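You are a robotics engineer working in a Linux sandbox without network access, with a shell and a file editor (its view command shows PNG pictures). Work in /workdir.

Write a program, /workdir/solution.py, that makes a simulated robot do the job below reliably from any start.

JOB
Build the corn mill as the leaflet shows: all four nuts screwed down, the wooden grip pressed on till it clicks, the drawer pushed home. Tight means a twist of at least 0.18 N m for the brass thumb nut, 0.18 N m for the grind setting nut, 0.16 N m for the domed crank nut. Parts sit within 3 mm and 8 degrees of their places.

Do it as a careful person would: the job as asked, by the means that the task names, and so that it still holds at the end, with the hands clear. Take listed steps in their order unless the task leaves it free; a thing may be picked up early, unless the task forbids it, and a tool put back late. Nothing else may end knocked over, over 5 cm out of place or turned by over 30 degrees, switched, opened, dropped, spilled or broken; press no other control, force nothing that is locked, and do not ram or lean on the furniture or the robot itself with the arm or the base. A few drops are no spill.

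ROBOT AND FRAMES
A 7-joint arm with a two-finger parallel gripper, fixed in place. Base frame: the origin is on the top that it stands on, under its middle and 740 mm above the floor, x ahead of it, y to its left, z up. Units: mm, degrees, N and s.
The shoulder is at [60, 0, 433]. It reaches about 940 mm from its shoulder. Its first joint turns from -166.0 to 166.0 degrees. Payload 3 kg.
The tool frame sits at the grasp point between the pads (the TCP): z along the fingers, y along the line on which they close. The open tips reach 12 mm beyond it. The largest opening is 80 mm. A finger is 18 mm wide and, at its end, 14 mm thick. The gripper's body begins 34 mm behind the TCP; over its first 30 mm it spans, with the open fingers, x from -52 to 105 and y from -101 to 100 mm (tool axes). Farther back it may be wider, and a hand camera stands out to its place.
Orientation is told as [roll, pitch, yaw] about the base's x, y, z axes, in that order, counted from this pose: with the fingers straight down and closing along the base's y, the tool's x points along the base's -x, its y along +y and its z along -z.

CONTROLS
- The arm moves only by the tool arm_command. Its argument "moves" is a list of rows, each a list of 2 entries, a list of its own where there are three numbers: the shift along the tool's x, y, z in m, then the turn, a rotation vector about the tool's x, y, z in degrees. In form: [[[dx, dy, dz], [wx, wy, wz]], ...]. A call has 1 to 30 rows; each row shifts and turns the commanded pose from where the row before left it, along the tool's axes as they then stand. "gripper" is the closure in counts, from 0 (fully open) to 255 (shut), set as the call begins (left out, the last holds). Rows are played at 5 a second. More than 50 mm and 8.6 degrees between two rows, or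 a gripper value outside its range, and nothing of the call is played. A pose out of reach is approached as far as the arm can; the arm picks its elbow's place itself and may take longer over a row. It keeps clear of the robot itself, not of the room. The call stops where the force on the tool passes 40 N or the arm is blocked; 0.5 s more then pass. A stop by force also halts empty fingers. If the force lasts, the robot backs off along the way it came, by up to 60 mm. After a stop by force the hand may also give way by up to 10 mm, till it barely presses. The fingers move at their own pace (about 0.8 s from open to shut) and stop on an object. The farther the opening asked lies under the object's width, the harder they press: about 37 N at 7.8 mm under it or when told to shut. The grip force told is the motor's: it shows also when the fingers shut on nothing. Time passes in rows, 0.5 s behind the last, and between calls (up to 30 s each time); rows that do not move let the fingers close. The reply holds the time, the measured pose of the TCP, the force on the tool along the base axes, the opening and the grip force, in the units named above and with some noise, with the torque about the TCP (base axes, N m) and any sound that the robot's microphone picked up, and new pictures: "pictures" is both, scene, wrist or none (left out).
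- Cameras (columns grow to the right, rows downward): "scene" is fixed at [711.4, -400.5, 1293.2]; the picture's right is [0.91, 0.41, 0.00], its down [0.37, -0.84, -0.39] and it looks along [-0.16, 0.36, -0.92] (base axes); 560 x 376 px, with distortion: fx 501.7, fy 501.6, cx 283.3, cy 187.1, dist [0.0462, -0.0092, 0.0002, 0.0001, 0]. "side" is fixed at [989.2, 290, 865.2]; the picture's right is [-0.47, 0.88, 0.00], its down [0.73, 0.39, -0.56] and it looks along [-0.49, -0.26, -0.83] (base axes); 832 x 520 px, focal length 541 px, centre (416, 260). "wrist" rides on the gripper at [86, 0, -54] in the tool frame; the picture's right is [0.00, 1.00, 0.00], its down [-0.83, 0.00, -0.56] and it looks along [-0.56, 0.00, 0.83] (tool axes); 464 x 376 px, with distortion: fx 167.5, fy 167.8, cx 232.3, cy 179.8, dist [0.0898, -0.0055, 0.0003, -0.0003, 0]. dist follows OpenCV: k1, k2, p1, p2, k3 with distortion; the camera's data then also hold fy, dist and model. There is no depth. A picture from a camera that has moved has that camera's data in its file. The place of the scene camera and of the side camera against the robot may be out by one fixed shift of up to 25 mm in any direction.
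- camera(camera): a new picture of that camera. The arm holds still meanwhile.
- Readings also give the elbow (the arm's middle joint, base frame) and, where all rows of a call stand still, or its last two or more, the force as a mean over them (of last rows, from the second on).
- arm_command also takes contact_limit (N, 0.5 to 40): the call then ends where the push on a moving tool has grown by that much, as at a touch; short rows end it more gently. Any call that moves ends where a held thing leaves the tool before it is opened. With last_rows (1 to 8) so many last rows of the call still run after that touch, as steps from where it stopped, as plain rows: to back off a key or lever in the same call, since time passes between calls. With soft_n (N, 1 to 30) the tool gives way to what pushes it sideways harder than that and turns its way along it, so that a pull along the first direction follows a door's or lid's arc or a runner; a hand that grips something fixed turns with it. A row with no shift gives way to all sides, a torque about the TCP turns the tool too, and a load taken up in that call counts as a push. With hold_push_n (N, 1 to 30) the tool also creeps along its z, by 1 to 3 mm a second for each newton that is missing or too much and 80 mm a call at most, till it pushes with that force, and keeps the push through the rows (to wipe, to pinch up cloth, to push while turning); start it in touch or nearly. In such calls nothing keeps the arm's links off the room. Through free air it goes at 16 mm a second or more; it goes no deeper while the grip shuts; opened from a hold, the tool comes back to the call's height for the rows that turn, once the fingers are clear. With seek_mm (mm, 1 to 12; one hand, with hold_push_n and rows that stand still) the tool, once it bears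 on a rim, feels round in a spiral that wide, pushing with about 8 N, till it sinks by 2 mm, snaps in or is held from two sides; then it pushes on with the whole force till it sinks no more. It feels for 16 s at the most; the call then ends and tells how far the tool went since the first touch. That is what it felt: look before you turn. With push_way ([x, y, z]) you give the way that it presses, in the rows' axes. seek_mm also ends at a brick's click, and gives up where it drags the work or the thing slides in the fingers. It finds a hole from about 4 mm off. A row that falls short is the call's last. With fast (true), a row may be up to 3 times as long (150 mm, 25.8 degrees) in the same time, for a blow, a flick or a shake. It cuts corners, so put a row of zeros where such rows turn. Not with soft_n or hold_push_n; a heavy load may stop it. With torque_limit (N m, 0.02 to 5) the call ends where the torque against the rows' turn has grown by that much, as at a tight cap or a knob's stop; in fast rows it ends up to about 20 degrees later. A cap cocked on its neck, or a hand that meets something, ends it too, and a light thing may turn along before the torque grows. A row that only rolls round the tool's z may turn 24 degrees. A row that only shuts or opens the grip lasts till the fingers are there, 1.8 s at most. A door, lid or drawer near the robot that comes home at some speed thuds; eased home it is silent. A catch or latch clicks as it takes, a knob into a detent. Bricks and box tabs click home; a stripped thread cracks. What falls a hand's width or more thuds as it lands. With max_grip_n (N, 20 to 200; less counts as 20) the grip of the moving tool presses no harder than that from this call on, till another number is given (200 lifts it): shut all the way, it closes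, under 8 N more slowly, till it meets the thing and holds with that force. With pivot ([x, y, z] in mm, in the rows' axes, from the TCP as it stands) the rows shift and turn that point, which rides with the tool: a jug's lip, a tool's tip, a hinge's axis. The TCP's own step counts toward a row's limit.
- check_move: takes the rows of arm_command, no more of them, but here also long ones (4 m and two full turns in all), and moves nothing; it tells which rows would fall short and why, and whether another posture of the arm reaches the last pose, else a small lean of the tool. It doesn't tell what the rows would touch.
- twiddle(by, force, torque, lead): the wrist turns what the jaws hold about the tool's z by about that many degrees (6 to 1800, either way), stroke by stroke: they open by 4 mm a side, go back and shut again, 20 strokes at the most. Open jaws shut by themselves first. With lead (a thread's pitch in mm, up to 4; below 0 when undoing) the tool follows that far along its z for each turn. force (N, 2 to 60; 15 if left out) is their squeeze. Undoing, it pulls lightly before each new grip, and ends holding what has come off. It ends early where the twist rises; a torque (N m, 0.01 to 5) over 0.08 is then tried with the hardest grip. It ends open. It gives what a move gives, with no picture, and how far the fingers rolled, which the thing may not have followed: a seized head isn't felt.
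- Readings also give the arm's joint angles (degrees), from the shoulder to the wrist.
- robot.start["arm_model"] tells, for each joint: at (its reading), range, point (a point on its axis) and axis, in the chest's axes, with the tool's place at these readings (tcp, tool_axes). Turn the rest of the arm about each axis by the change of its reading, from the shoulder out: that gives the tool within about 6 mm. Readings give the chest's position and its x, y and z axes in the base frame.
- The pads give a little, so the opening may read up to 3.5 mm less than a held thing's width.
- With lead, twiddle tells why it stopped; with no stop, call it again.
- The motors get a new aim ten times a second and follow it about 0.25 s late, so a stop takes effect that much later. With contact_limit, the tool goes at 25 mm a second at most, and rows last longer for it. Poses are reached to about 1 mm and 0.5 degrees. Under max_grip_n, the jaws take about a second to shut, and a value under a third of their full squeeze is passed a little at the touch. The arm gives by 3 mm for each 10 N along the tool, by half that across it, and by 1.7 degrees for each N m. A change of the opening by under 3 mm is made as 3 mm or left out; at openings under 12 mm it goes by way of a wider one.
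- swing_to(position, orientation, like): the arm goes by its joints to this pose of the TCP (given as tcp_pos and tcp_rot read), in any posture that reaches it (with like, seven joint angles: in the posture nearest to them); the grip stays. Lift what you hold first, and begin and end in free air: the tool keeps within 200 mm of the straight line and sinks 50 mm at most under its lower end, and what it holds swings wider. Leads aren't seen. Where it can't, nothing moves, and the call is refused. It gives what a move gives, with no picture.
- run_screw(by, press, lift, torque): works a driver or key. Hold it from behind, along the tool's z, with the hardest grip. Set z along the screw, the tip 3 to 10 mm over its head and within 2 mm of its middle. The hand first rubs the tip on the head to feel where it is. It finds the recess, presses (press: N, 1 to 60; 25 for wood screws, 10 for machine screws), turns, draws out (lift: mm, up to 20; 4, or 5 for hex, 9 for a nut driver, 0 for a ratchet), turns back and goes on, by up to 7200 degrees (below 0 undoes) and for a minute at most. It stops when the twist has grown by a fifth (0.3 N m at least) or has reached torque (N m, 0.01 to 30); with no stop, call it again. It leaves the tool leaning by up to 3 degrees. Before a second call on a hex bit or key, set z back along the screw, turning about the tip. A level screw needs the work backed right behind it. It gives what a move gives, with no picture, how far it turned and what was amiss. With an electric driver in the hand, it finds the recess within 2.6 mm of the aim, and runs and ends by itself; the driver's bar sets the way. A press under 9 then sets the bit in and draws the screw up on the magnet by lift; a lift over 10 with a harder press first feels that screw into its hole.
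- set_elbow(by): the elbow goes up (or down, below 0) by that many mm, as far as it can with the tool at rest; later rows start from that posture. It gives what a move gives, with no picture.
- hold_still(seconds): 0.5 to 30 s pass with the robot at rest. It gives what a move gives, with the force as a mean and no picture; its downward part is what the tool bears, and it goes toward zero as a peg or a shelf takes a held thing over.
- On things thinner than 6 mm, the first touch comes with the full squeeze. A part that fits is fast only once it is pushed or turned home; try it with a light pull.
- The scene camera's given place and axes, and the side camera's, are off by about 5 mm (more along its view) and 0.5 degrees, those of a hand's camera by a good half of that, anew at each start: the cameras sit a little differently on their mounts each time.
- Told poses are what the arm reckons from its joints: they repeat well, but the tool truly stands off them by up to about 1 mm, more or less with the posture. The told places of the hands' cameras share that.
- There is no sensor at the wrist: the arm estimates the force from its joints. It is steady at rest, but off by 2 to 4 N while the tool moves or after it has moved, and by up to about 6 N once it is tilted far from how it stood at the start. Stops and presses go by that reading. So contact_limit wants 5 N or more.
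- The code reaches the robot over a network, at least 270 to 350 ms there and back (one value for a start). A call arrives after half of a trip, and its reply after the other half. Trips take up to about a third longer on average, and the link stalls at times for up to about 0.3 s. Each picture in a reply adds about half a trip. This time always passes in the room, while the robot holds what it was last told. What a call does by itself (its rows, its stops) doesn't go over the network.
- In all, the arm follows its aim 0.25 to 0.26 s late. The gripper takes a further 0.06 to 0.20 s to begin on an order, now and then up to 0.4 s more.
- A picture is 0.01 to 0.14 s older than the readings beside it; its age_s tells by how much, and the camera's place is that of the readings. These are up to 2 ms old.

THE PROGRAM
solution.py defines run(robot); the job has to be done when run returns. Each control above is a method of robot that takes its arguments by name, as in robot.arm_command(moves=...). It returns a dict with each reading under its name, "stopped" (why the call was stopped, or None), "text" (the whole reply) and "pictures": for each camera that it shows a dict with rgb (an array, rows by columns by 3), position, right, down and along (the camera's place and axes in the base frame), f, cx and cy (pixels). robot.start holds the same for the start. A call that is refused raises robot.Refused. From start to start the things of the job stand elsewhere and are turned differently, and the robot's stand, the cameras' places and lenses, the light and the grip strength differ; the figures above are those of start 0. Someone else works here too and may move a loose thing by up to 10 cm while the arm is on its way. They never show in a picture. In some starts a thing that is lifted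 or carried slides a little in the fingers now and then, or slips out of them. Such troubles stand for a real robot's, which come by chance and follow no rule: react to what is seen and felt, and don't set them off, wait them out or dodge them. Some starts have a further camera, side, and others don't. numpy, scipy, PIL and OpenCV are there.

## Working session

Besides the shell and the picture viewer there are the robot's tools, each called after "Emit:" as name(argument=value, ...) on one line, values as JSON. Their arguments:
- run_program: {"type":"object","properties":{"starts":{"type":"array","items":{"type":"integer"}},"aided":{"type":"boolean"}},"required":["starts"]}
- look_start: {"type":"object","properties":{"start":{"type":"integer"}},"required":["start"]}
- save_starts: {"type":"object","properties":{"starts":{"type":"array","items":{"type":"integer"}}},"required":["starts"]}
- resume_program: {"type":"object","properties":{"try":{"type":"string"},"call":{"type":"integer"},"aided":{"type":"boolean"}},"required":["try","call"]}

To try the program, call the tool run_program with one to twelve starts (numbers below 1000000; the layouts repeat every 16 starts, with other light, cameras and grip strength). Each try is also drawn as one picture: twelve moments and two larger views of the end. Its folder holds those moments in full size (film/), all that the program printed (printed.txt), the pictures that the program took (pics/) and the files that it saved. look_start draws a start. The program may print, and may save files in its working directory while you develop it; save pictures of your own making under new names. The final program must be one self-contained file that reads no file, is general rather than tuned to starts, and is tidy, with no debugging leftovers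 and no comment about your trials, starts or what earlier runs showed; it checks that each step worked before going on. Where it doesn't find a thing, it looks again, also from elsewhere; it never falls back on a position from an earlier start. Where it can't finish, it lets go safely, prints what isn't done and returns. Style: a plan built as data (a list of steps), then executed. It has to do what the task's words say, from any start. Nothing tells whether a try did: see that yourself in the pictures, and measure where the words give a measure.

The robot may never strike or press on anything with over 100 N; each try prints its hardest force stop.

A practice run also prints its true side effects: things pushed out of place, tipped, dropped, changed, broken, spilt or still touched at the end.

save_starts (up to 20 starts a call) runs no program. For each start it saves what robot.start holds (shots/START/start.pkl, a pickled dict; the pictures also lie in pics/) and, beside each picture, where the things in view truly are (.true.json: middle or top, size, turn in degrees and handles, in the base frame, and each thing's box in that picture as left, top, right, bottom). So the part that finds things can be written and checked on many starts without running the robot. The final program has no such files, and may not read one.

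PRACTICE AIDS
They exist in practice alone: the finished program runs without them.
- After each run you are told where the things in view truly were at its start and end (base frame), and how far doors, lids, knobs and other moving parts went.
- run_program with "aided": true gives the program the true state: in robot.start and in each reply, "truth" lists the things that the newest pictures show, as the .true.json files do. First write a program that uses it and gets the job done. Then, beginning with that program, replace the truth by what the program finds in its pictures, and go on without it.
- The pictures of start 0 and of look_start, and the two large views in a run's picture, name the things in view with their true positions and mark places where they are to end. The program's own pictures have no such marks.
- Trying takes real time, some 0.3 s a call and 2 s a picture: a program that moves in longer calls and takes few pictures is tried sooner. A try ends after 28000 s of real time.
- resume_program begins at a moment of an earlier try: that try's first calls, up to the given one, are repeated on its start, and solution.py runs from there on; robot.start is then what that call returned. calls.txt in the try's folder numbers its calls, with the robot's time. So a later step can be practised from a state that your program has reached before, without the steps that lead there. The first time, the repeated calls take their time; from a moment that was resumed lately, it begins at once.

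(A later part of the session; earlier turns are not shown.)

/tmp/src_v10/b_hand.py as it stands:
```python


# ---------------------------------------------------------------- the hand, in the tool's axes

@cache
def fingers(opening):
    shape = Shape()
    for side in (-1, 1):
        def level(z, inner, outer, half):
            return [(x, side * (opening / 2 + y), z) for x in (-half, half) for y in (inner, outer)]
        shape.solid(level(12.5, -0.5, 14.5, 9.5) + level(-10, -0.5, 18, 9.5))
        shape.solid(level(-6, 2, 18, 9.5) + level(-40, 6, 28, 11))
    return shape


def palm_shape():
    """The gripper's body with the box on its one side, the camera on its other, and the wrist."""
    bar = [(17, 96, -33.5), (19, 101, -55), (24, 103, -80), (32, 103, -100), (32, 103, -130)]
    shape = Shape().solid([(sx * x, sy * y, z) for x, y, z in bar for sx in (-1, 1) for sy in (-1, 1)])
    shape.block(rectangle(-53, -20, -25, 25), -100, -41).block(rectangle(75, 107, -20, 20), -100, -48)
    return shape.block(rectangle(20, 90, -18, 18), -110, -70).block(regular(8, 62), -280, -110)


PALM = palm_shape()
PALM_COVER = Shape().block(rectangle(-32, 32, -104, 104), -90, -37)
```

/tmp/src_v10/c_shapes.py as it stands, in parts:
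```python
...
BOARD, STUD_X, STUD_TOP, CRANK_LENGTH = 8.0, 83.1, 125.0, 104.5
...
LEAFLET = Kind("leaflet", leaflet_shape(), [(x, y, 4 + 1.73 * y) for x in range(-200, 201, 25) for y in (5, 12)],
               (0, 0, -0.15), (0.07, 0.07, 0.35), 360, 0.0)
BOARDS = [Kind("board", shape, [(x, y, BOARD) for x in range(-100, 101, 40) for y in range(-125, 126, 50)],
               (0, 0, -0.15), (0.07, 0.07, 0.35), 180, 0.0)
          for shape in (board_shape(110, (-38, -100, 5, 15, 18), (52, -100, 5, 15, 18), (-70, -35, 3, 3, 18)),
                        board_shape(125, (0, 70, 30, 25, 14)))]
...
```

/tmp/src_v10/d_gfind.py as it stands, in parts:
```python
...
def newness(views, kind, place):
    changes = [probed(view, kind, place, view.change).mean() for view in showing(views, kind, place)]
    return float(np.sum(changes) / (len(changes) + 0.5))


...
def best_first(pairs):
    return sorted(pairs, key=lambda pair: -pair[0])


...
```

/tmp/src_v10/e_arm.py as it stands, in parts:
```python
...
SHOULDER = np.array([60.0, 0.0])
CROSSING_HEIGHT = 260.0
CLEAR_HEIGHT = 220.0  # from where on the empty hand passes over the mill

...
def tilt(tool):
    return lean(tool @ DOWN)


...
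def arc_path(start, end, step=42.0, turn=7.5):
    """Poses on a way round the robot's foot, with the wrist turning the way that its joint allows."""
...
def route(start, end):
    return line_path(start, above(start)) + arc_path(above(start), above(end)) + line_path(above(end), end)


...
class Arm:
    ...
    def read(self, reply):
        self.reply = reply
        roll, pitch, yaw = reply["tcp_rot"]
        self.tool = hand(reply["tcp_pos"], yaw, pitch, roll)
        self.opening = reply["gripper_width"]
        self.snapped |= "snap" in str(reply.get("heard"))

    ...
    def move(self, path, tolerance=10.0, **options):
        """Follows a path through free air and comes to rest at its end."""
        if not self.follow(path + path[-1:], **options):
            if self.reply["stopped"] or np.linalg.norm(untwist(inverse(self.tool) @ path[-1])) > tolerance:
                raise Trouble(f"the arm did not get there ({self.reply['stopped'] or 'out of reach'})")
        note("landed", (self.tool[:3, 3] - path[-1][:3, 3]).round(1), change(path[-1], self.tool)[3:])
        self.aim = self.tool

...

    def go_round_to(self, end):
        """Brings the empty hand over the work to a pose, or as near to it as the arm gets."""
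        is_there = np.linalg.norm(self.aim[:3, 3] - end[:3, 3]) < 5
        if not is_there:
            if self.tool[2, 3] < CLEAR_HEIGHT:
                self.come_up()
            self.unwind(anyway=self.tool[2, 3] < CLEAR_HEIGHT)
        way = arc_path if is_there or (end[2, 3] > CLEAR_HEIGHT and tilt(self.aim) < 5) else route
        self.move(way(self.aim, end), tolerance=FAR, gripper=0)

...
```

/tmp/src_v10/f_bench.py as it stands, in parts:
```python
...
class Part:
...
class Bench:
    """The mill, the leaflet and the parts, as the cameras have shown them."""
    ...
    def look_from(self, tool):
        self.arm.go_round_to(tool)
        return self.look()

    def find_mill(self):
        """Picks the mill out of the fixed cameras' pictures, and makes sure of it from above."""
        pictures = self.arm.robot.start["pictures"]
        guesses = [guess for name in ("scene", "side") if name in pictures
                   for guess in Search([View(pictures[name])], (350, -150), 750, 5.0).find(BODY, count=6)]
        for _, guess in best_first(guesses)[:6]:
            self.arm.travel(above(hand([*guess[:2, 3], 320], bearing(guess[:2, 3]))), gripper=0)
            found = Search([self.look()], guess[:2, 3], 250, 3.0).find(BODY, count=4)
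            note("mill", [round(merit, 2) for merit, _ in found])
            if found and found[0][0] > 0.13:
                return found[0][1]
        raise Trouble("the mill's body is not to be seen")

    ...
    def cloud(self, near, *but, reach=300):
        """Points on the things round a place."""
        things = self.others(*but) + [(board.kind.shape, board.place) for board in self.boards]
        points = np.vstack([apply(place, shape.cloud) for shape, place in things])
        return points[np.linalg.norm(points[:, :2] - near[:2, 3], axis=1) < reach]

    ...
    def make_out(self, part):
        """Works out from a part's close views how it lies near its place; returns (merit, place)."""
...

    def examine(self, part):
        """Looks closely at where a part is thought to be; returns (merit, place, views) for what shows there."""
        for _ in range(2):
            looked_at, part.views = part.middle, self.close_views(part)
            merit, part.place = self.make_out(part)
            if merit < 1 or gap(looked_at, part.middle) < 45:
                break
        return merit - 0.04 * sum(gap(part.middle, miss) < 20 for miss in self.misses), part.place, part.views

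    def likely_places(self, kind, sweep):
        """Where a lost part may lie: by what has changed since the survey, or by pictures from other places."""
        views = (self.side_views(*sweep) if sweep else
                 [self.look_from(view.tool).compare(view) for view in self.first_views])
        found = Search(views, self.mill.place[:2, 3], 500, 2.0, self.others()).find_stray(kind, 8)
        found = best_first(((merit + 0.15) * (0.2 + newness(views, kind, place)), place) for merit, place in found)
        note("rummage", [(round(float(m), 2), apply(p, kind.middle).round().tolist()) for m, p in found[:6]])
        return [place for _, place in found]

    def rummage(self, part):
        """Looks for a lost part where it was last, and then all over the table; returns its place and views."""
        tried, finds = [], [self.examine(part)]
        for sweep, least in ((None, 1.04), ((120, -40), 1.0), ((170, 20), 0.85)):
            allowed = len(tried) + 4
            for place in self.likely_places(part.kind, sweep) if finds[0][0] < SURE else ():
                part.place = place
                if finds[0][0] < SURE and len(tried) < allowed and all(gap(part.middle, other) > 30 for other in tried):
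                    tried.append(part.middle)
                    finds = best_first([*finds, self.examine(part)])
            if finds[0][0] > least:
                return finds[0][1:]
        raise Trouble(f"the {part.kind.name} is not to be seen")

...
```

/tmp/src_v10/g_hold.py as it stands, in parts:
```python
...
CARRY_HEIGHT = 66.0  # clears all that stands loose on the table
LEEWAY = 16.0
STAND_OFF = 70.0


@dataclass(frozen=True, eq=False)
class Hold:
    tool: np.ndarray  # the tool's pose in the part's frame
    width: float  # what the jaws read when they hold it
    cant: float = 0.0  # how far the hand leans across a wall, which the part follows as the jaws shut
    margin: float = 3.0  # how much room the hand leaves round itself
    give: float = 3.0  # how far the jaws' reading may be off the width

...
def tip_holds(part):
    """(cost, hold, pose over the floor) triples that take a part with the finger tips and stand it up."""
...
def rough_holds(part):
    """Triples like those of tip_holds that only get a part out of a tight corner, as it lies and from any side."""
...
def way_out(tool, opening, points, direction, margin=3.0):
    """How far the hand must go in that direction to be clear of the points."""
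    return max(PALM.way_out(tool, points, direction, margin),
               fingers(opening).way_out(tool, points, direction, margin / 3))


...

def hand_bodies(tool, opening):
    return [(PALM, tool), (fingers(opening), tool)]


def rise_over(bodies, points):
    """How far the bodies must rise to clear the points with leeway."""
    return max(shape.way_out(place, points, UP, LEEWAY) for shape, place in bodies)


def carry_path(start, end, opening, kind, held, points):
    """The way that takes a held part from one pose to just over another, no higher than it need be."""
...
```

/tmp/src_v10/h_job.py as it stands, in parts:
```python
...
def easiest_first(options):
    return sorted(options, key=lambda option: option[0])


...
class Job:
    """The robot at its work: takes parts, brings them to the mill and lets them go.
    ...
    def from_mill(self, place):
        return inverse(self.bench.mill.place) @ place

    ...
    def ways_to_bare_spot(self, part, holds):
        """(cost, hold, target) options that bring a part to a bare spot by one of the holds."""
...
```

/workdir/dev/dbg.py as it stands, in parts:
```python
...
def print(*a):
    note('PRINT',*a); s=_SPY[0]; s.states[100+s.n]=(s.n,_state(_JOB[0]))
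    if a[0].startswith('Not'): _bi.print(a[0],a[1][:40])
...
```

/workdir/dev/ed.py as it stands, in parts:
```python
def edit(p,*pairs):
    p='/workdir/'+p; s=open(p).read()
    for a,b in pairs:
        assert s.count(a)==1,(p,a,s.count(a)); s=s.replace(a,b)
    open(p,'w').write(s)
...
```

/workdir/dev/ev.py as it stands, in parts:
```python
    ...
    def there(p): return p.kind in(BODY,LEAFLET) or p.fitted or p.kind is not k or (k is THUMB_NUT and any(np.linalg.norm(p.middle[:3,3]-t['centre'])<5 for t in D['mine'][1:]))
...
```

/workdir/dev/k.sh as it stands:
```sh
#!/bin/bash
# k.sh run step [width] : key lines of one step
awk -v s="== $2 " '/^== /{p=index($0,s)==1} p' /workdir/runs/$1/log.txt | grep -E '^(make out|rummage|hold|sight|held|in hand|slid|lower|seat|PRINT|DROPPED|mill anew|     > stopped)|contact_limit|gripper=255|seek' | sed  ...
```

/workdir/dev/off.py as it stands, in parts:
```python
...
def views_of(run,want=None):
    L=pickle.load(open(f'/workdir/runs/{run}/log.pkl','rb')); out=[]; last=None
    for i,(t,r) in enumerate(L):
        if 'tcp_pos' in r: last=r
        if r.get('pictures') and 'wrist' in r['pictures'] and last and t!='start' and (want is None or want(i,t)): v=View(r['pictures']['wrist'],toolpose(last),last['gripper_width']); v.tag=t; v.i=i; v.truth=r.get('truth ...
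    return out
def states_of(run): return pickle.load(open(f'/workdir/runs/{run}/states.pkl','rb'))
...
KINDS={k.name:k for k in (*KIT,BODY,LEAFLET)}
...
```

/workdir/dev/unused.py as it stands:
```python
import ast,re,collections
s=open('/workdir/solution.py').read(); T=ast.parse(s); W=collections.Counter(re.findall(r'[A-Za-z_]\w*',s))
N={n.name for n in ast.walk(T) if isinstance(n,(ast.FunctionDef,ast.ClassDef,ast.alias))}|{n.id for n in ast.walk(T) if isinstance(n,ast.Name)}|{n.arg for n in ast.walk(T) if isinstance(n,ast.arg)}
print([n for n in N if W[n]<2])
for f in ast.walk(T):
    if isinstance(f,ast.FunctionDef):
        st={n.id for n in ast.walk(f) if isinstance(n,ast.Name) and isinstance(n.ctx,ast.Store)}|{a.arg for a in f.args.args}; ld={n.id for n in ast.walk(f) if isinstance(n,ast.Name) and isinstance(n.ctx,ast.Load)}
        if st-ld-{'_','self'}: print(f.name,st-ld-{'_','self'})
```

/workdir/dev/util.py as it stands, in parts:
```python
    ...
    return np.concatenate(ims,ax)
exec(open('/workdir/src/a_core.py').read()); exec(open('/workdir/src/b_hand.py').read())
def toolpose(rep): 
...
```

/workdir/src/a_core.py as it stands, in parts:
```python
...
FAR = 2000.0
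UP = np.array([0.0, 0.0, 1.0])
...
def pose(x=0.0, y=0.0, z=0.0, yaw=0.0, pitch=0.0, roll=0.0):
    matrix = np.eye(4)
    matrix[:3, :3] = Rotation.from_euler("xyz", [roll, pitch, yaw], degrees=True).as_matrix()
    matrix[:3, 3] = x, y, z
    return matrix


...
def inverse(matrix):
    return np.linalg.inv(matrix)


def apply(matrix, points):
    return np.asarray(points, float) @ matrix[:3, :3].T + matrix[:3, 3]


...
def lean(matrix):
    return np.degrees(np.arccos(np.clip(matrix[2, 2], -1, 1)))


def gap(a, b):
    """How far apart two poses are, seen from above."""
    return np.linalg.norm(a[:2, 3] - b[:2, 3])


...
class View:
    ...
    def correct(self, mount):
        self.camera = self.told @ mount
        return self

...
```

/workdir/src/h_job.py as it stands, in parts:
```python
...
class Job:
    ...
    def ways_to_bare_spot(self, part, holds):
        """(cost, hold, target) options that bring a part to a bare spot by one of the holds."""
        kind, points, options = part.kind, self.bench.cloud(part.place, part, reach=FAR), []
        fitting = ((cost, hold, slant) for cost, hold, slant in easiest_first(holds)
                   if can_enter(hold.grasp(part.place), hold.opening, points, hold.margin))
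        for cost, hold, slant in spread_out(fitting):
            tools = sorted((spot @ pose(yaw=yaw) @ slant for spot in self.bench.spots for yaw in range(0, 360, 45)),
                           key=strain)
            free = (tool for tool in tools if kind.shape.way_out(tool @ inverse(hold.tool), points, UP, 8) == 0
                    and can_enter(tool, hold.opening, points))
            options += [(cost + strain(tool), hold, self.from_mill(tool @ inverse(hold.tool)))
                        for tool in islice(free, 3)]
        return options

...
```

```bash
cd /workdir && cat src/d_fit.py src/d_hswarm.py; sed -n 94,173p src/c_shapes.py | grep -v '^$' | cut -c1-160 | tail -62
```

```text
# ---------------------------------------------------------------- fitting outlines to pictures

def fit(views, shape, place, slack, reaches=(4, 3, 2, 2, 1.5, 1.5), others=(), mount=None):
    """Pulls the shape's outline onto the pictures' edges.

    slack gives, for the shape's three shifts and three turns, how far each may be off (0 holds it).
    With a mount, the hand camera's seat is fitted too. Returns the place, the share of the outline
    that lies on edges, and the mount."""
    slack = np.r_[slack, np.zeros(6) if mount is None else (4, 4, 4, 0.6, 0.6, 0.6)]
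    free = np.flatnonzero(slack)
    nudges = [twist(np.eye(6)[index % 6] * 1e-3) for index in free]
    start, moved, support = (place, mount), np.zeros(12), 0.0
    for reach in reaches:
        slopes, offsets, clarity = [], [], []
        for view in views:
            if mount is not None:
                view.correct(mount)
            points, pixels, normals = view.outline(shape, place, others)
            if len(points) < 8:
                continue
            seen = inverse(view.camera) @ place
            shifted = [seen @ nudge if index < 6 else inverse(nudge) @ seen for index, nudge in zip(free, nudges)]
            slopes.append(np.array([((view.pixels(apply(matrix, points)) - pixels) * normals).sum(axis=1) * 1e3
                                    for matrix in shifted]).T)
            offset, clear = view.find_edges(pixels, normals, reach)
            offsets.append(offset)
            clarity.append(clear)
        if not slopes:
            return place, 0.0, mount
        slopes, offsets, clarity = np.vstack(slopes), np.hstack(offsets), np.hstack(clarity)
        step, stiffness = np.zeros(len(free)), 1.0 / slack[free] ** 2
        for _ in range(5):
            weight = clarity / (1 + ((offsets - slopes @ step) / (0.35 * reach)) ** 2) ** 2
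            step = np.linalg.solve(slopes.T @ (slopes * weight[:, None]) + np.diag(stiffness),
                                   slopes.T @ (weight * offsets) - stiffness * moved[free])
        moved[free] += step
        place = start[0] @ twist(moved[:6])
        mount = None if mount is None else start[1] @ twist(moved[6:])
        support = float(np.mean(clarity * (np.abs(offsets - slopes @ step) < 0.8)))
    return place, support, mount


def agreement(views, shape, place, others):
    """How well the edges run along the shape's outline: about 0 by chance, and 1 where it is out of sight."""
    cosines = []
    for view in views:
        _, pixels, normals = view.outline(shape, place, others)
        columns, rows = np.int32(pixels.round()).T
        cosines.extend((edge_field(view.logs, 0.06, 1.0)[rows, columns] * (normals @ (1, -1j)) ** 2).real)
    return float(np.mean(cosines)) if len(cosines) > 20 else 1.0


def shows_better_aside(view, shape, place, others):
    """Whether the outline agrees better with the edges when it is slid along its x or its y axis."""
    points, _, normals = view.outline(shape, place, others)
    shifts = np.array([way * axis for way in np.arange(-105, 106, 1.5) for axis in np.eye(3)[:2]])
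    rows, columns, shown = view.cells(apply(inverse(view.camera) @ place, points + shifts[:, None]))
    cosines = (edge_field(view.logs, 0.06, 1.0)[rows, columns] * (normals @ (1, -1j)) ** 2).real * shown
    scores, is_aside = cosines.sum(axis=1) / (len(points) + 50), np.abs(shifts).max(axis=1) > 7
    note("aside", round(scores[is_aside].max() - scores[~is_aside].max(), 2))
    return scores[is_aside].max() > scores[~is_aside].max() + 0.035


def hunt(views, shape, starts, slack, others=(), rounds=3):
    """The best fit from the starts, begun anew close by for as long as that betters it, as (support, place)."""
    best = -1.0, None
    for _ in range(rounds + 1):
        place, support, _ = max((fit(views, shape, start, slack, others=others) for start in starts),
                                key=lambda result: result[1])
        if support < best[0] + 0.015:
            break
        best = support, place
        starts = [place @ twist(sign * step) for step in np.diag(slack) if step.any() for sign in (-1, 1)]
    return best


def hunt_along(views, shape, place, direction, slack, others=()):
    """The best fit at the place or, where that is clearly better, some way off it in that direction."""
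    there = hunt(views, shape, [place], slack, others)
    beyond = hunt(views, shape, [pose(*direction * way) @ place for way in (4, 8, 12, 16)], slack, others)
    return there if there[0] + 0.07 > beyond[0] else beyond


class Swarm:
    """Improves many guesses at a part's pose at once, by trying random changes that grow ever smaller."""

    def __init__(self, views, kind, others, ground):
        self.views, self.kind, self.others, self.ground = views, kind, others, ground
        self.chance = np.random.default_rng(0)
        self.colours = [cv2.GaussianBlur(likeness(kind, view.tint), (0, 0), 2) for view in views]
        self.edges = {blur: [edge_field(view.logs, 0.06 / blur, blur) for view in views] for blur in (3, 1.4, 0.6)}

    def rate(self, places, blur=0.6):
        """How well each of the poses agrees with the pictures' edges and colours."""
        directions, points, tangents, _ = self.kind.shape.aspects
        total = 0.0
        for view, edges, colours in zip(self.views, self.edges[blur], self.colours):
            seen = np.float32(inverse(view.camera) @ places)
            turns, shifts = seen[:, :3, :3].transpose(0, 2, 1), seen[:, None, :3, 3]
            aspect = ((-(turns * shifts).sum(axis=2) - self.kind.middle) @ directions.T).argmax(axis=1)
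            local, along = points[aspect] @ turns + shifts, tangents[aspect] @ turns
            ways = (along[..., :2] * local[..., 2:] - local[..., :2] * along[..., 2:]) @ np.complex64([1j, 1])
            rows, columns, shown = view.cells(local)
            total += ((edges[rows, columns] * ways ** 2).real / (np.abs(ways) ** 2 + 1) * shown).mean(axis=1)
            rows, columns, shown = view.cells(np.float32(self.kind.probes) @ turns + shifts)
            total += 0.2 * ((colours[rows, columns] - 0.2) * shown).mean(axis=1)
        return total / len(self.views)

    def vary(self, places, count, step, freedom):
        """Each pose followed by others that are shifted, and turned about its middle, by about that many mm."""
        extent, middle = np.ptp(self.kind.shape.corners, axis=0), self.kind.middle
        places = np.repeat(places @ pose(*middle), count, axis=0)
        steps = step * self.chance.normal(size=(len(places), 2, 3)) * self.chance.random((len(places), 2, 3))
        steps[::count] = 0
        steps[:, 1] *= 3 / np.sqrt(extent @ extent - extent ** 2)
        steps = steps @ places[:, :3, :3].transpose(0, 2, 1) * freedom
        places[:, :3, 3] += steps[:, 0]
        places[:, :3, :3] = Rotation.from_rotvec(steps[:, 1]).as_matrix() @ places[:, :3, :3]
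        return places @ pose(*-middle)

    def settle(self, places, freedom=1):
        """The best poses that the guesses lead to."""
        places, stride = np.array(places), 10 + self.kind.size / 6
        for kept, blur, steps in ((300, 3, (stride, stride, 9)), (100, 3, (stride, stride / 2, 7, 5)),
                                    (40, 1.4, (stride / 2, 7, 4, 3, 2)), (10, 0.6, (2, 1, 0.6))):
            places, count = places[np.resize(np.argsort(-self.rate(places, blur)), kept)], 3600 // kept
            for step in steps:
                trials = self.vary(places, count, step, freedom)
                best = self.rate(trials, blur).reshape(-1, count).argmax(axis=1)
                places = trials[best + count * np.arange(kept)]
        return places[np.argsort(-self.rate(places))]

    def lying_anyhow(self, guesses):
        """The best poses that the guesses lead to when each is taken in all its quarter turns."""
        middle, turns = self.kind.middle, Rotation.create_group("O").as_rotvec(degrees=True)
        places = [place @ twist(np.r_[middle, turn]) @ pose(*-middle) for place in guesses for turn in turns]
        return self.settle([place for place in places if lean(place) < self.kind.steepest + 15])

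    def lying_flat(self, guesses, angles):
        """The best pose near the guesses in which the part lies on a level floor at that pitch and roll."""
        middles = [apply(place, self.kind.middle) for place in guesses]
        starts = product(middles, range(0, 360, 20), [self.kind.rest(floor, *angles) for floor in self.kind.floors])
        return self.settle([pose(x, y, 0, yaw) @ rest for (x, y, _), yaw, rest in starts], [(1, 1, 0), (0, 0, 1)])[0]

    def cannot_lie(self, place):
        """Whether the part would hang in the air there, or lie in the table or in something low on it."""
        shape, foot = self.kind.shape, self.kind.foot(place)
        if foot > self.kind.laid_out + 7:
            return shape.way_out(place, self.ground, UP, 9) == 0
        return foot < -4 or (lean(place) > 10 and shape.encloses(place, self.ground, 3.5))

    def merit(self, support, place):
        """How convincing a fitted pose is; a part that really lies there comes to 1 or more."""
        shown = np.mean([len(view.outline(self.kind.shape, place, self.others)[0]) for view in self.views])
        shown /= self.kind.shape.aspects[-1].mean()
        unlikely = (lean(place) > self.kind.steepest or self.cannot_lie(place)
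                    or colour_match(self.views, self.kind, place) < 0.1)
        return (support * shown ** 0.25 + 0.5 * self.rate(place[None])[0] + 0.1 * min(shown, 1) - 0.2 * unlikely
                + 0.3 * standing_out(self.views, self.kind, place))

    def best_fit(self, guesses):
        """The likeliest pose near the guesses, as (merit, place); those that lie flat are preferred."""
        kind, fits = self.kind, []
        loose = [*self.lying_anyhow(guesses)[:3], *guesses[:3]]
        flat = [self.lying_flat(loose + guesses[3:6], angles) for angles in ((0, 0), *kind.tumbles)]
        upright = [kind.upright(loose[0], floor) for floor in kind.floors if abs(floor - kind.foot(loose[0])) < 12]
        for starts, slack, rounds, bonus in ((loose + flat, kind.slack(3, 3, 8), 0, 0.0),
                                             (flat[1:], kind.slack(1, 1, 2), 1, 0.07),
                                             (flat[:1] + upright, kind.slack(2, 0.3), 2, 0.06)):
            for start in starts:
                support, place = hunt(self.views, kind.shape, [kind.face_up(start)], slack, self.others, rounds)
                fits.append((self.merit(support, place) + bonus, place))
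        note("E", [(round(100 * merit), round(lean(place))) for merit, place in best_first(fits)[:6]])
        return best_first(fits)[0]
    probes: list
    tint: tuple
    tint_spread: tuple = (0.06, 0.07, 0.3)
    period: float = 0.0  # the turn after which it looks the same; 0 for a round part
    laid_out: float = BOARD  # the height at which it stands in the kit
    tumbles: tuple = ()  # the ways other than upright in which it can lie, as (pitch, roll)
    two_faced: bool = False  # whether it is the same upside down
    @property
    def middle(self):
        return self.shape.middle
    @cached_property
    def size(self):
        return np.ptp(self.shape.corners, axis=0).max()
    @property
    def floors(self):
        return sorted({*FLOORS, self.laid_out})
    @property
    def steepest(self):
        """The most that it is likely to lean by."""
        return 45 + np.abs(self.tumbles).max(initial=0)
    def foot(self, place):
        return apply(place, self.shape.corners)[:, 2].min()
    def rest(self, floor, pitch, roll):
        """Its pose at those angles on a level floor, with its middle over the origin."""
        turned = pose(pitch=pitch, roll=roll) @ pose(*-self.middle)
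        return pose(z=floor - self.foot(turned)) @ turned
    def upright(self, place, floor):
        """The pose in which it would stand on that floor, with its middle over the same spot."""
        return pose(*apply(place, self.middle)[:2], floor, heading(place)) @ pose(*-self.middle[:2])
    def face_up(self, place):
        flipped = place @ pose(*self.middle, pitch=180) @ pose(*-self.middle)
        return flipped if self.two_faced and lean(place) > 90 else place
    def slack(self, across, up=0.0, tip=0.0, turn=4.0):
        return np.array([across, across, up, tip, tip, turn if self.period else 0.0])
BODY = Kind("body", body_shape(), [(x, y, 80) for x in (-60, -45, 45, 60) for y in (-50, -25, 25, 50)],
            (-0.1, -0.02, -1.05), (0.07, 0.07, 0.45), 360, 0.0)
LEAFLET = Kind("leaflet", leaflet_shape(), [(x, y, 4 + 1.73 * y) for x in range(-200, 201, 25) for y in (5, 12)],
               (0, 0, -0.15), (0.07, 0.07, 0.35), 360, 0.0)
BOARDS = [Kind("board", shape, [(x, y, BOARD) for x in range(-100, 101, 40) for y in range(-125, 126, 50)],
               (0, 0, -0.15), (0.07, 0.07, 0.35), 180, 0.0)
          for shape in (board_shape(110, (-38, -100, 5, 15, 18), (52, -100, 5, 15, 18), (-70, -35, 3, 3, 18)),
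                        board_shape(125, (0, 70, 30, 25, 14)))]
DRAWER = Kind("drawer", drawer_shape(), [(x, y, 30) for x in (-30, 0, 30) for y in (15, 45, 75, 100)],
              (0.26, -0.37, -0.9), (0.08, 0.12, 0.35), 360)
SPRING = Kind("spring", spring_shape(), spots(5, 8),
              (0.01, 0, -0.65), (0.06, 0.07, 0.4), tumbles=((90, 0),), two_faced=True)
RING = Kind("ring burr", ring_shape(), spots(23, 20),
            (0, 0.01, -0.7), (0.06, 0.07, 0.5), 60, tumbles=((90, 0),), two_faced=True)
CONE = Kind("cone burr", Shape(1.5).lathe([(16.6, 0), (9.1, 23), (9.1, 54)]).circle(5.3, 54),
            spots(7, 12) + spots(6, 35), (0.03, -0.01, -0.8), tumbles=((98, 0),))
HOPPER = Kind("hopper", hopper_shape(), spots(36, 28) + [(x, 0, 4) for x in (-70, -60, 60, 70)],
              (1.05, -0.09, -1.45), (0.3, 0.15, 0.5), 180, 14.0)
THUMB_NUT = Kind("thumb nut", nut_shape(3.1, 6, 5.5, 12.3, 16.2), spots(8, 12),
                 (0.21, -0.8, -0.8), (0.12, 0.25, 0.9), tumbles=((41, 0), (90, 0), (180, 0)))
GRIND_NUT = Kind("grind nut", nut_shape(5, 9.8, 4, 20.3, 15.2), spots(13, 12),
                 (0.02, 0.04, -1.4), (0.07, 0.08, 0.4), tumbles=((90, 0), (180, 0)))
CRANK = Kind("crank", crank_shape(), [(x, 0, 7) for x in range(15, 100, 10)],
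             (-0.05, 0, -0.9), (0.07, 0.07, 0.4), 360, 18.0, tumbles=((0, 92), (0, -92)))
DOMED_NUT = Kind("domed nut", domed_nut_shape(), spots(4, 15),
                 (0.02, -0.02, -0.45), tumbles=((42, 0), (90, 0), (150, 0)))
GRIP = Kind("wooden grip", grip_shape(), spots(7, 24),
            (0.24, -0.37, -0.5), (0.06, 0.11, 0.35), tumbles=((77, 0),))
```

```bash
cd /workdir && awk '/^== 14 /{p=1} p' runs/028_start434/log.txt | grep -E '^(#[0-9]+ camera|make out)' | head -24 | cut -c1-60 | tr '\n' ' '; cat dev/lv.py; cat dev/ev.py | head -40
```

```text
#519 camera camera=wrist #521 camera camera=wrist #532 camera camera=wrist #534 camera camera=wrist #536 camera camera=wrist #538 camera camera=wrist make out domed nut 0.84 col 0.73 [363.3,-547.5,19.3] yaw 144 #541 camera camera=wrist #543 camera camera=wrist #545 camera camera=wrist #547 camera camera=wrist #549 camera camera=wrist #551 camera camera=wrist #553 camera camera=wrist #555 camera camera=wrist #557 camera camera=wrist #559 camera camera=wrist #561 camera camera=wrist make out domed nut 0.94 col 0.18 [331.2,-543.2,21.7] yaw 151 #564 camera camera=wrist #566 camera camera=wrist #568 camera camera=wrist make out domed nut 0.79 col 0.9 [391.2,-654.6,11.2] yaw -36. #571 camera camera=wrist # lv.py run:calls[,calls] ...  [box=x0,y0,x1,y1] [sc=1] [cols=4]  -> t.png ; calls may be 'all' or a tag prefix
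exec(open('/workdir/dev/off.py').read())
o=dict(x.split('=') for x in sys.argv[1:] if '=' in x); box=list(map(int,o.get('box','0,0,464,376').split(','))); sc=float(o.get('sc',1)); cols=int(o.get('cols',4)); ims=[]
for a in sys.argv[1:]:
    if '=' in a: continue
    run,sel=a.split(':'); sel=sel.split(','); V=views_of(run,lambda i,g:'all' in sel or str(i) in sel or any(t in g for t in sel if not t.isdigit()))
    for v in V:
        if 'all' in sel or str(v.i) in sel or any(t in v.tag for t in sel if not t.lstrip('-').isdigit()) or any(t.startswith('-') and v is V[int(t)] for t in sel):
            c=cv2.resize(v.rgb[box[1]:box[3],box[0]:box[2],::-1][::-1,::-1],None,fx=sc,fy=sc,interpolation=cv2.INTER_CUBIC); c=(255*(c/255.)**.75).astype(np.uint8).copy()
            cv2.putText(c,f'{run[4:]} #{v.i}',(4,14),0,.5,(255,255,0),1); ims.append(c)
cv2.imwrite('/workdir/dev/t.png',stack([stack(ims[i:i+cols]) for i in range(0,len(ims),cols)],0))
# ev.py [filter...] [part=i/n] [pic] : offline make_out evaluation
import os; os.environ['OMP_NUM_THREADS']=os.environ['OPENBLAS_NUM_THREADS']='1'
exec(open('/workdir/dev/off.py').read()); cv2.setNumThreads(1)
def case(f):
    D=pickle.load(open(f,'rb')); k=KINDS[D['kind']]; b=Bench(None); b.mount=D['state']['mount']
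    b.parts=[Part(KINDS[n],p,fi) for n,p,fi in D['state']['parts']]; b.mill=b.parts[0]
    def there(p): return p.kind in(BODY,LEAFLET) or p.fitted or p.kind is not k or (k is THUMB_NUT and any(np.linalg.norm(p.middle[:3,3]-t['centre'])<5 for t in D['mine'][1:]))
    b.parts=[p for p in b.parts if there(p)]
    V=[View(p,toolpose(r),r['gripper_width']).correct(b.mount) for p,r in D['views']]
    xy=V[1].tool[:2,3]; t=D['mine'][0] if D['mine'] else None
    r=np.linalg.norm(xy-SHOULDER)
    if t and (r>725 or r<295) and abs(wrap(bearing(t['centre'])-bearing(xy)))<4: xy=SHOULDER+unit(xy-SHOULDER)*np.linalg.norm(t['centre'][:2]-SHOULDER)
    pos=t is not None and np.linalg.norm(t['centre'][:2]-xy)<40+k.size*.6
    part=Part(k,pose(*xy,8)@pose(*-k.middle[:2]),lost=True,stray=True,views=V); b.parts.append(part)
    return D,b,part,t if pos else None
def judge(k,place,t):
    off=np.array([*TRUE[k.name][1],0])*-1.; off[2]=t['size'][2]/2
    d=apply(place,off)-t['centre']; tl=t['tilt']; L=lean(place)
    e=abs(L-tl) if not k.two_faced else min(abs(L-tl),abs(180-L-tl))
    y=wrap(heading(place)-t['yaw'],k.period) if k.period and tl<30 else 0
    return d,e,y,np.linalg.norm(d)<4 and e<12 and abs(y)<6
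def one(f):
    D,b,part,t=case(f); k=part.kind; _SPY[0]=None; _LOG.clear(); t0=time.time()
    s,place=b.make_out(part); name=os.path.basename(f)[:-4].replace('_start','_')
    t=t or ([m for m in D['mine'] if judge(k,place,m)[3]]+[None])[0]
    if t and not('neg_thumb' in f and t['foot_top_z'][0]==109):
        d,e,y,ok=judge(k,place,t); tag='ok ' if ok else 'BAD'; info=f"d{d.round().astype(int).tolist()} tilt {t['tilt']}/{lean(place):.0f} y{y:.0f} foot {t['foot_top_z'][0]:.0f}"
    else: tag='neg'; info=f'lean {lean(place):.0f}'
    return f,tag,s,place,f"{tag} {name} {k.name} s{s:.2f} {info} {' '.join(l[2:] for l in _LOG if l.startswith('E '))}".replace(', ',',')
if __name__=='__main__' and sys.argv[0].endswith('ev.py'):
    from multiprocessing import Pool
    F=[f for f in sorted(glob.glob('/workdir/dev/ds/*.pkl')) if len(sys.argv)<2 or any(a in f or a==pickle.load(open(f,'rb'))['kind'] for a in sys.argv[1:])]
    t0=time.time()
    with Pool(2) as p: R=p.map(one,F,1)
    pickle.dump(R,open('/workdir/dev/ev.pkl','wb'))
    for k in KINDS:
        M=[r for r in R if f' {k} s' in r[4]]
        if M: print('##',k,'ok',' '.join(f'{100*r[2]:.0f}' for r in sorted(M,key=lambda r:r[2]) if r[1]=='ok '),'| neg',' '.join(f'{100*r[2]:.0f}' for r in sorted(M,key=lambda r:-r[2]) if r[1]=='neg'))
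        for r in M:
            if r[1]=='BAD': print(r[4])
```

```bash
cd /workdir && python3 dev/lv.py 028_start434:557,559,561,571,573,575 box=172,120,292,240 sc=3 cols=3
```

```text
(no output)
```

View /workdir/dev/t.png

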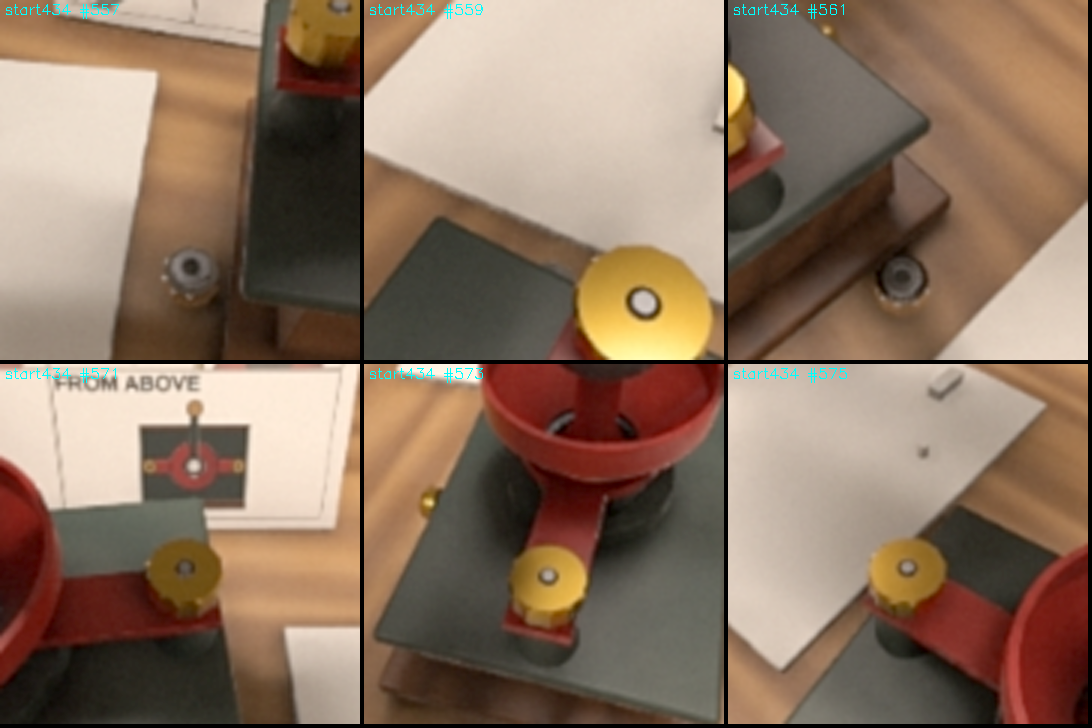

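```bash
cd /workdir && bash dev/k.sh 028_start425 13 150 | grep -v '^sight mill' | sed -n 16,62p
```

```text
PRINT the crank lies where the hand cannot get at it
#496 arm14 contact_limit=15 p[421.7,37.5,183.5] r[0.1,-0.3,-54.1] F[0.3,1.3,2.5] w80 g0.1
make out crank 1.42 col 0.52 [471.5,23.4,13] yaw 167.8 lean 90.9 TRUE[1.7,3.9,-15] y0 tilt92
hold 6 0 50 [337,6,30,184,-0,-0] 0 to [341,-23,38,123,-0,0] [229.2,54.3,20.8] yaw -110.6 lean 90.9
sight crank 0.57 [-0,0.4,-0,1.1,0,-0.3] TRUE[1.7,3.9,-14.6] y0 tilt92 0.61
sight crank 0.52 [-0,0.3,0,0.4,0.1,-0.2] TRUE[1.7,4,-14.3] y0 tilt92 0.62
#512 arm10 contact_limit=8 p[395.5,34.9,30.7] r[1,-0.7,-170] F[1,0.5,1.7] w27 g0
#513 arm1 gripper=255 p[395.4,34.9,30.8] r[1,-0.7,-170] F[0.5,0.9,1.4] w8.6 g40.1
held 8.6 [0.4,0.8,0.2,0.3,-0.1,-0.2]
#518 arm10 contact_limit=6 p[375.5,-132.2,38.6] r[0,0.4,99.7] F[0.1,1.8,-0.8] w8.6 g40.3
make out crank 1.41 col 0.84 [383.9,-210.2,14.2] yaw 97.9 lean 92.6 TRUE[14.2,1.4,-14.2] y0 tilt92
hold 2 0 62 [346,-23,24,-37,5,6] 0 to [342,-23,31,-37,5,6] [213.1,57.9,21] yaw -90.5 lean 92.6
sight crank 0.55 [-0,0.5,-0.5,-0.7,-0.2,-0.3] TRUE[14.7,1.5,-14.7] y0 tilt92 0.59
sight crank 0.54 [0,-0.3,-0,-0.2,0,0.1] TRUE[14.7,1.5,-14.5] y0 tilt92 0.61
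#534 arm10 contact_limit=8 p[379.3,-132.8,24.1] r[0.8,7.2,-60.3] F[-1.4,0.5,1.2] w25.4 g0
#535 arm1 gripper=255 p[379.3,-132.9,24.3] r[0.8,7.3,-60.2] F[-1,0.2,2.7] w8.6 g40
held 8.6 [0.1,-0.5,-0,0.1,0,0.1]
#540 arm11 contact_limit=6 p[375.9,-131.8,30.9] r[-0.1,8,-60.4] F[-0.1,0.3,1.1] w8.6 g40.2
make out crank 1.4 col 0.61 [404.5,-205.5,14.6] yaw 113.9 lean 94.3 TRUE[14.3,5.6,-14.6] y0 tilt92
hold 22 0 97 [344,-23,24,133,-0,0] 0 to [222,-19,31,39,-0,0] [378.8,-78.2,21.3] yaw -164.6 lean 94.3
sight crank 0.56 [0.1,0.5,-0.1,-1.1,-0.1,-0.5] TRUE[14.4,5.6,-15.1] y0 tilt92 0.71
sight crank 0.57 [0,-0.2,-0.2,-1.1,-0.1,0.1] TRUE[14.5,5.6,-14.9] y0 tilt92 0.71
#560 arm9 contact_limit=8 p[377.8,-132.5,23.9] r[-2.2,0.3,109.9] F[0.4,2.2,1.3] w18.7 g0.1
#561 arm1 gripper=255 p[377.8,-132.6,24] r[-2.2,0.3,109.8] F[-0.2,2.1,1.7] w8.6 g39.8
held 8.6 [0.6,-0.1,0,-0.1,-0.1,0.1]
#566 arm11 contact_limit=6 p[270,-71.7,30.5] r[-0.1,0,19.9] F[1.3,0.4,-0.9] w8.6 g40.1
make out crank 1.08 col 0.12 [196.7,-100.6,12.3] yaw 14.4 lean 91.2 TRUE[0.5,-3.8,-13.3] y-0 tilt90
rummage [(0.46,[243,-75,17]),(0.45,[248,-91,17]),(0.42,[245,-75,18]),(0.41,[246,-91,16]),(0.41,[272,-85,17]),(0.4,[265,-70,19])]
make out crank 1.04 col 0.12 [193.8,-89.2,11.9] yaw 13.8 lean 90.4 TRUE[3.4,-15.2,-12.9] y0 tilt90
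make out crank 1.02 col 0.1 [194,-90.6,12.8] yaw 14.4 lean 91.1 TRUE[3.2,-13.9,-13.8] y-0 tilt90
make out crank 0.92 col 0.26 [719.6,-82.3,17.3] yaw 86.1 lean 61.6 TRUE[-522.4,-22.1,-18.3] y-72 tilt90
make out crank 0.96 col 0.1 [463.2,51.5,19.6] yaw -91.8 lean 82.2 TRUE[-265.9,-155.9,-20.6] y106 tilt90
hold 11 0 453 [223,-20,21,34,-11,13] 0 to [222,-19,49,64,12,25] [364.6,-59.5,19.1] yaw -153.2 lean 62.0
sight crank 0.67 [0.1,0.4,-0.1,1.4,-0,-0.3] TRUE[0.4,-3.8,-12.9] y-0 tilt90 0.73
sight crank 0.51 [0,0,0.1,0.2,0,-0] TRUE[0.4,-3.8,-12.8] y-0 tilt90 0.59
#634 arm9 contact_limit=8 p[269.7,-76.5,22.2] r[0.2,16.6,14.4] F[0.8,0.9,3.1] w21 g0.3
#635 arm1 gripper=255 p[270,-76.9,22.2] r[0.5,16.4,14.5] F[2.5,1.2,3.6] w8.6 g40.2
held 8.6 [-0.5,0.8,0,-0.1,-0.1,0.2]
#640 arm10 contact_limit=6 p[270.6,-72.2,49.8] r[28.3,-0.2,44.7] F[-0.3,-0.2,-0.8] w8.6 g39.5
make out crank 1.15 col 0.12 [201.1,-98.8,12.4] yaw 37 lean 92.2 TRUE[9,-13.1,-13.4] y0 tilt88
hold 12 0 459 [213,-16,21,53,-15,14] 0 to [222,-19,53,-26,-25,12] [352.6,-141.7,19] yaw 138.3 lean 62.0
sight crank 0.67 [0.2,0.1,0.1,-4.4,-0.4,-0.1] TRUE[8.8,-13.1,-13.6] y0 tilt88 0.73
sight crank 0.47 [0.1,-0.2,-0,0.4,0.1,0.1] TRUE[8.7,-13.2,-13.4] y0 tilt88 0.65
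#656 arm9 contact_limit=8 p[266.9,-56.2,23.3] r[-2,20.7,35.7] F[0.2,0.6,1.8] w21 g0
     > stopped in row 9: contact
#657 arm1 gripper=255 p[267,-56.1,23.3] r[-2.1,20.7,35.7] F[-0.3,0.7,1.6] w8.6 g40.1
held 8.6 [-1.6,-1.7,0,0.2,0,-0]
```

```bash
cd /workdir && cat > /tmp/e1.py <<'EOF'
import sys; sys.path.insert(0,'/workdir/dev')
from ed import *
edit('src/h_job.py',
('''        kind, points, options = part.kind, self.bench.cloud(part.place, part, reach=FAR), []
        fitting =''','''        shape, points, options = part.kind.shape, self.bench.cloud(part.place, part, reach=FAR), []
        standing = points[points[:, 2] > BOARD]
        fitting ='''),
('''if kind.shape.way_out(tool @ inverse(hold.tool), points, UP, 8) == 0''','''if shape.way_out(tool @ inverse(hold.tool), standing, UP, 8) == 0'''))
edit('src/e_arm.py',
('CROSSING_HEIGHT = 260.0\n','CROSSING_HEIGHT = 295.0  # takes the hand over the leaflet\n'),
('''    def go_round_to(self, end):
        """Brings the empty hand over the work to a pose, or as near to it as the arm gets."""''','''    def go_round_to(self, end, points):
        """Brings the empty hand over the points to a pose, or as near to it as the arm gets."""'''),
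('''        way = arc_path if is_there or (end[2, 3] > CLEAR_HEIGHT and tilt(self.aim) < 5) else route
        self.move(way(self.aim, end), tolerance=FAR, gripper=0)''','''        path = arc_path(self.aim, end)
        is_open = (end[2, 3] > CLEAR_HEIGHT and tilt(self.aim) < 5
                   and not any(rise_over(hand_bodies(tool, 80), points) for tool in path))
        self.move(path if is_there or is_open else route(self.aim, end), tolerance=FAR, gripper=0)'''))
edit('src/g_hold.py',
('''def hand_bodies(tool, opening):
    return [(PALM, tool), (fingers(opening), tool)]


def rise_over(bodies, points):
    """How far the bodies must rise to clear the points with leeway."""
    return max(shape.way_out(place, points, UP, LEEWAY) for shape, place in bodies)


''',''),('LEEWAY = 16.0\n',''))
open('/workdir/src/b_hand.py','a').write('''LEEWAY = 16.0


def hand_bodies(tool, opening):
    return [(PALM, tool), (fingers(opening), tool)]


def rise_over(bodies, points):
    """How far the bodies must rise to clear the points with leeway."""
    return max(shape.way_out(place, points, UP, LEEWAY) for shape, place in bodies)
''')
edit('src/f_bench.py',
('''        self.arm.go_round_to(tool)
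''','''        self.arm.go_round_to(tool, self.cloud(tool, reach=FAR))
'''),
('''        points = np.vstack([apply(place, shape.cloud) for shape, place in things])''','''        points = np.vstack([np.empty((0, 3)), *(apply(place, shape.cloud) for shape, place in things)])'''),
('''    def examine(self, part):
        """Looks closely at where a part is thought to be; returns (merit, place, views) for what shows there."""''','''    def examine(self, part, promise=0.0):
        """Looks closely at where a part is thought to be; returns (merit, place, views) for what shows there."""'''),
('''        return merit - 0.04 * sum(gap(part.middle, miss) < 20 for miss in self.misses), part.place, part.views
''','''        misses = sum(gap(part.middle, miss) < 20 for miss in self.misses)
        return merit + 0.15 * promise - 0.04 * misses, part.place, part.views

    def is_behind_leaflet(self, place):
        offsets = [(inverse(part.place) @ place)[:2, 3] for part in self.parts if part.kind is LEAFLET]
        return any(abs(x) < 230 and y > 20 for x, y in offsets)
'''),
('''        """Where a lost part may lie: by what has changed since the survey, or by pictures from other places."""''','''        """(promise, place) pairs for a lost part: by what has changed since the survey, or from other places."""'''),
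('''        found = best_first(((merit + 0.15) * (0.2 + newness(views, kind, place)), place) for merit, place in found)
''','''        found = best_first(((merit + 0.15) * (0.2 + newness(views, kind, place)), place) for merit, place in found
                           if not self.is_behind_leaflet(place))
'''),
('''        return [place for _, place in found]
''','''        return found
'''),
('''            for place in self.likely_places''','''            for promise, place in self.likely_places'''),
('''self.examine(part)])
            if finds''','''self.examine(part, promise)])
            if finds'''))
edit('src/c_shapes.py',('tumbles=((42, 0), (90, 0), (150, 0)))','tumbles=((42, 0), (90, 0), (150, 0), (180, 0)))'))
EOF
python3 /tmp/e1.py; grep -n "def newness" -A14 src/d_gfind.py; grep -n "def find_stray" -A22 src/d_gfind.py; grep -h '^rummage' runs/02[5-8]_*/log.txt | sed -E 's/^rummage \[\(([0-9.]+),.*/\1/' | sort -n | uniq -c | awk '{printf "%s:%s ",$2,$1}'
```

```text
26:def newness(views, kind, place):
27-    changes = [probed(view, kind, place, view.change).mean() for view in showing(views, kind, place)]
28-    return float(np.sum(changes) / (len(changes) + 0.5))
29-
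30-
31-def standing_out(views, kind, place):
32-    """How free of edges the pictures are just round the part's outline (0 to 1)."""
33-    calm = []
34-    for view in views:
35-        local = apply(inverse(view.camera) @ place, kind.shape.corners)
36-        outline = cv2.convexHull(np.int32(view.pixels(local).round()))
37-        inner, outer = (cv2.polylines(cv2.fillConvexPoly(np.zeros(view.depth.shape, np.uint8), outline, 1),
38-                                      [outline], True, 1, width) for width in (4, 10))
39-        calm.extend(view.calm[(outer > inner) & (view.depth > local[:, 2].min())])
40-    return float(np.mean(calm)) if calm else 0.0
139:    def find_stray(self, kind, count):
140-        """(merit, place) pairs for a part that may lie in any way, on the table or on the mill."""
141-        floors = [floor for floor in STOREYS if floor < self.relief.max() + 19]
142-        rests = [kind.rest(floor, *angles) for floor in floors for angles in ((0, 0), *kind.tumbles)]
143-        guesses = best_first(guess for rest in rests for guess in self.guesses(kind, rest, count))
144-        return best_first(self.weigh(kind, place, kind.slack(5, 5, 10)) for _, place in guesses[:30])
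0.06:3 0.07:2 0.08:17 0.09:12 0.1:13 0.11:8 0.12:2 0.16:2 0.18:1 0.19:2 0.2:1 0.21:2 0.22:1 0.23:2 0.25:2 0.28:1 0.29:1 0.31:4 0.32:3 0.33:5 0.34:1 0.35:2 0.36:3 0.37:2 0.38:1 0.4:1 0.41:1 0.44:1 0.46:1 0.48:1 0.49:3 0.51:1 0.52:1 0.54:1 0.57:3 0.58:1 0.6:1 0.63:1 0.64:3 0.65:3 0.66:3 0.68:2 0.71:1 0.73:1 
```

```bash
cd /workdir && python3 - <<'EOF'
import sys; sys.path.insert(0,'/workdir/dev')
from ed import *
edit('src/f_bench.py',('def examine(self, part, promise=0.0):','def examine(self, part, bonus=0.0):'),
('merit + 0.15 * promise - 0.04 * misses','merit + bonus - 0.04 * misses'),
('self.examine(part, promise)])','self.examine(part, (promise - 0.2) / 5)])'))
EOF
cat > dev/t46.py <<'EOF'
exec(open('/workdir/dev/off.py').read())
import re
def state_at(run,kindname,nth=0):
    txt=open(f'/workdir/runs/{run}/log.txt').read().split('\n'); n=0; cams=[]; hits=[]; last=None
    for l in txt:
        m=re.match(r'#(\d+) (\w+)',l)
        if m:
            n=int(m[1])
            if m[2]=='camera': cams.append(n)
        if l.startswith('make out '+kindname): last=(cams[-3:],l)
        if l.startswith('PRINT') and kindname+' lies where' in l: hits.append((n,last))
    n,(cs,l)=hits[nth]; st=states_of(run)[100+n][1]
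    b=Bench(None); b.mount=st['mount']; b.parts=[Part(KINDS[k],p,f) for k,p,f in st['parts']]; b.mill=b.parts[0]; b.boards=[Part(BOARDS[k],p) for k,p in st['boards']]; b.spots=st['spots']
    V=[v.correct(b.mount) for v in views_of(run,lambda i,t:i in cs)]
    xyz=eval(re.search(r'\[.*?\]',l)[0]); part=Part(KINDS[kindname],pose(*xyz),lost=True,stray=True,views=V); b.parts.append(part)
    s,part.place=b.make_out(part); part.lost=False
    job=Job.__new__(Job); job.bench=b
    return job,part,s
if __name__=='__main__':
  for run,k in [('425','crank'),('427','wooden grip'),('428','grind nut'),('431','thumb nut'),('432','crank'),('433','spring'),('435','ring burr'),('435','cone burr')]:
    job,part,s=state_at('028_start'+run,k); t0=time.time()
    a=job.ways_to_bare_spot(part,tip_holds(part)); c=job.ways_to_bare_spot(part,rough_holds(part))
    print(run,k,round(s,2),job.from_mill(part.middle)[:3,3].round(),round(lean(part.place)),len(a),[(round(x[0]),round(lean(x[2]))) for x in easiest_first(a)[:2]],len(c),round(time.time()-t0),len(job.bench.spots))
EOF
python3 dev/t46.py
```

```text
425 crank 1.45 [ 136. -179.   20.] 90 39 [(435, 62), (435, 62)] 48 1 16
427 wooden grip 1.41 [260.  42.  20.] 77 48 [(144, 4), (145, 4)] 48 1 11
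428 grind nut 1.17 [119.  -4.  13.] 160 0 [] 0 2 16
431 thumb nut 1.33 [-70. -28.  88.] 180 12 [(621, 76), (621, 76)] 30 3 16
432 crank 1.26 [  55. -166.   11.] 94 27 [(443, 62), (443, 62)] 48 1 15
433 spring 1.36 [ 116. -101.    8.] 0 12 [(61, 5), (64, 5)] 48 2 16
435 ring burr 1.41 [-61. -45.  91.] 0 36 [(38, 0), (38, 0)] 48 1 16
435 cone burr 1.31 [ 61.  -2. 110.] 21 48 [(55, 5), (55, 5)] 48 1 16
```

```bash
cd /workdir && python3 dev/mk.py final && awk 'length>120' solution.py; python3 dev/unused.py; python3 -c "import ast;ast.parse(open('solution.py').read())"; wc -l solution.py; grep -n "note(\|probe(\|begin(" solution.py | head; rm -rf /tmp/src_v11; cp -r src /tmp/src_v11; df -h /workdir | tail -1
```

```text
2051 lines
['next', 'Exception', 'ValueError', 'dict', 'enumerate', 'getattr', 'numpy']
survey {'step'}
2051 solution.py
/dev/vda        252G   11G   71G  14% /
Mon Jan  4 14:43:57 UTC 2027
```

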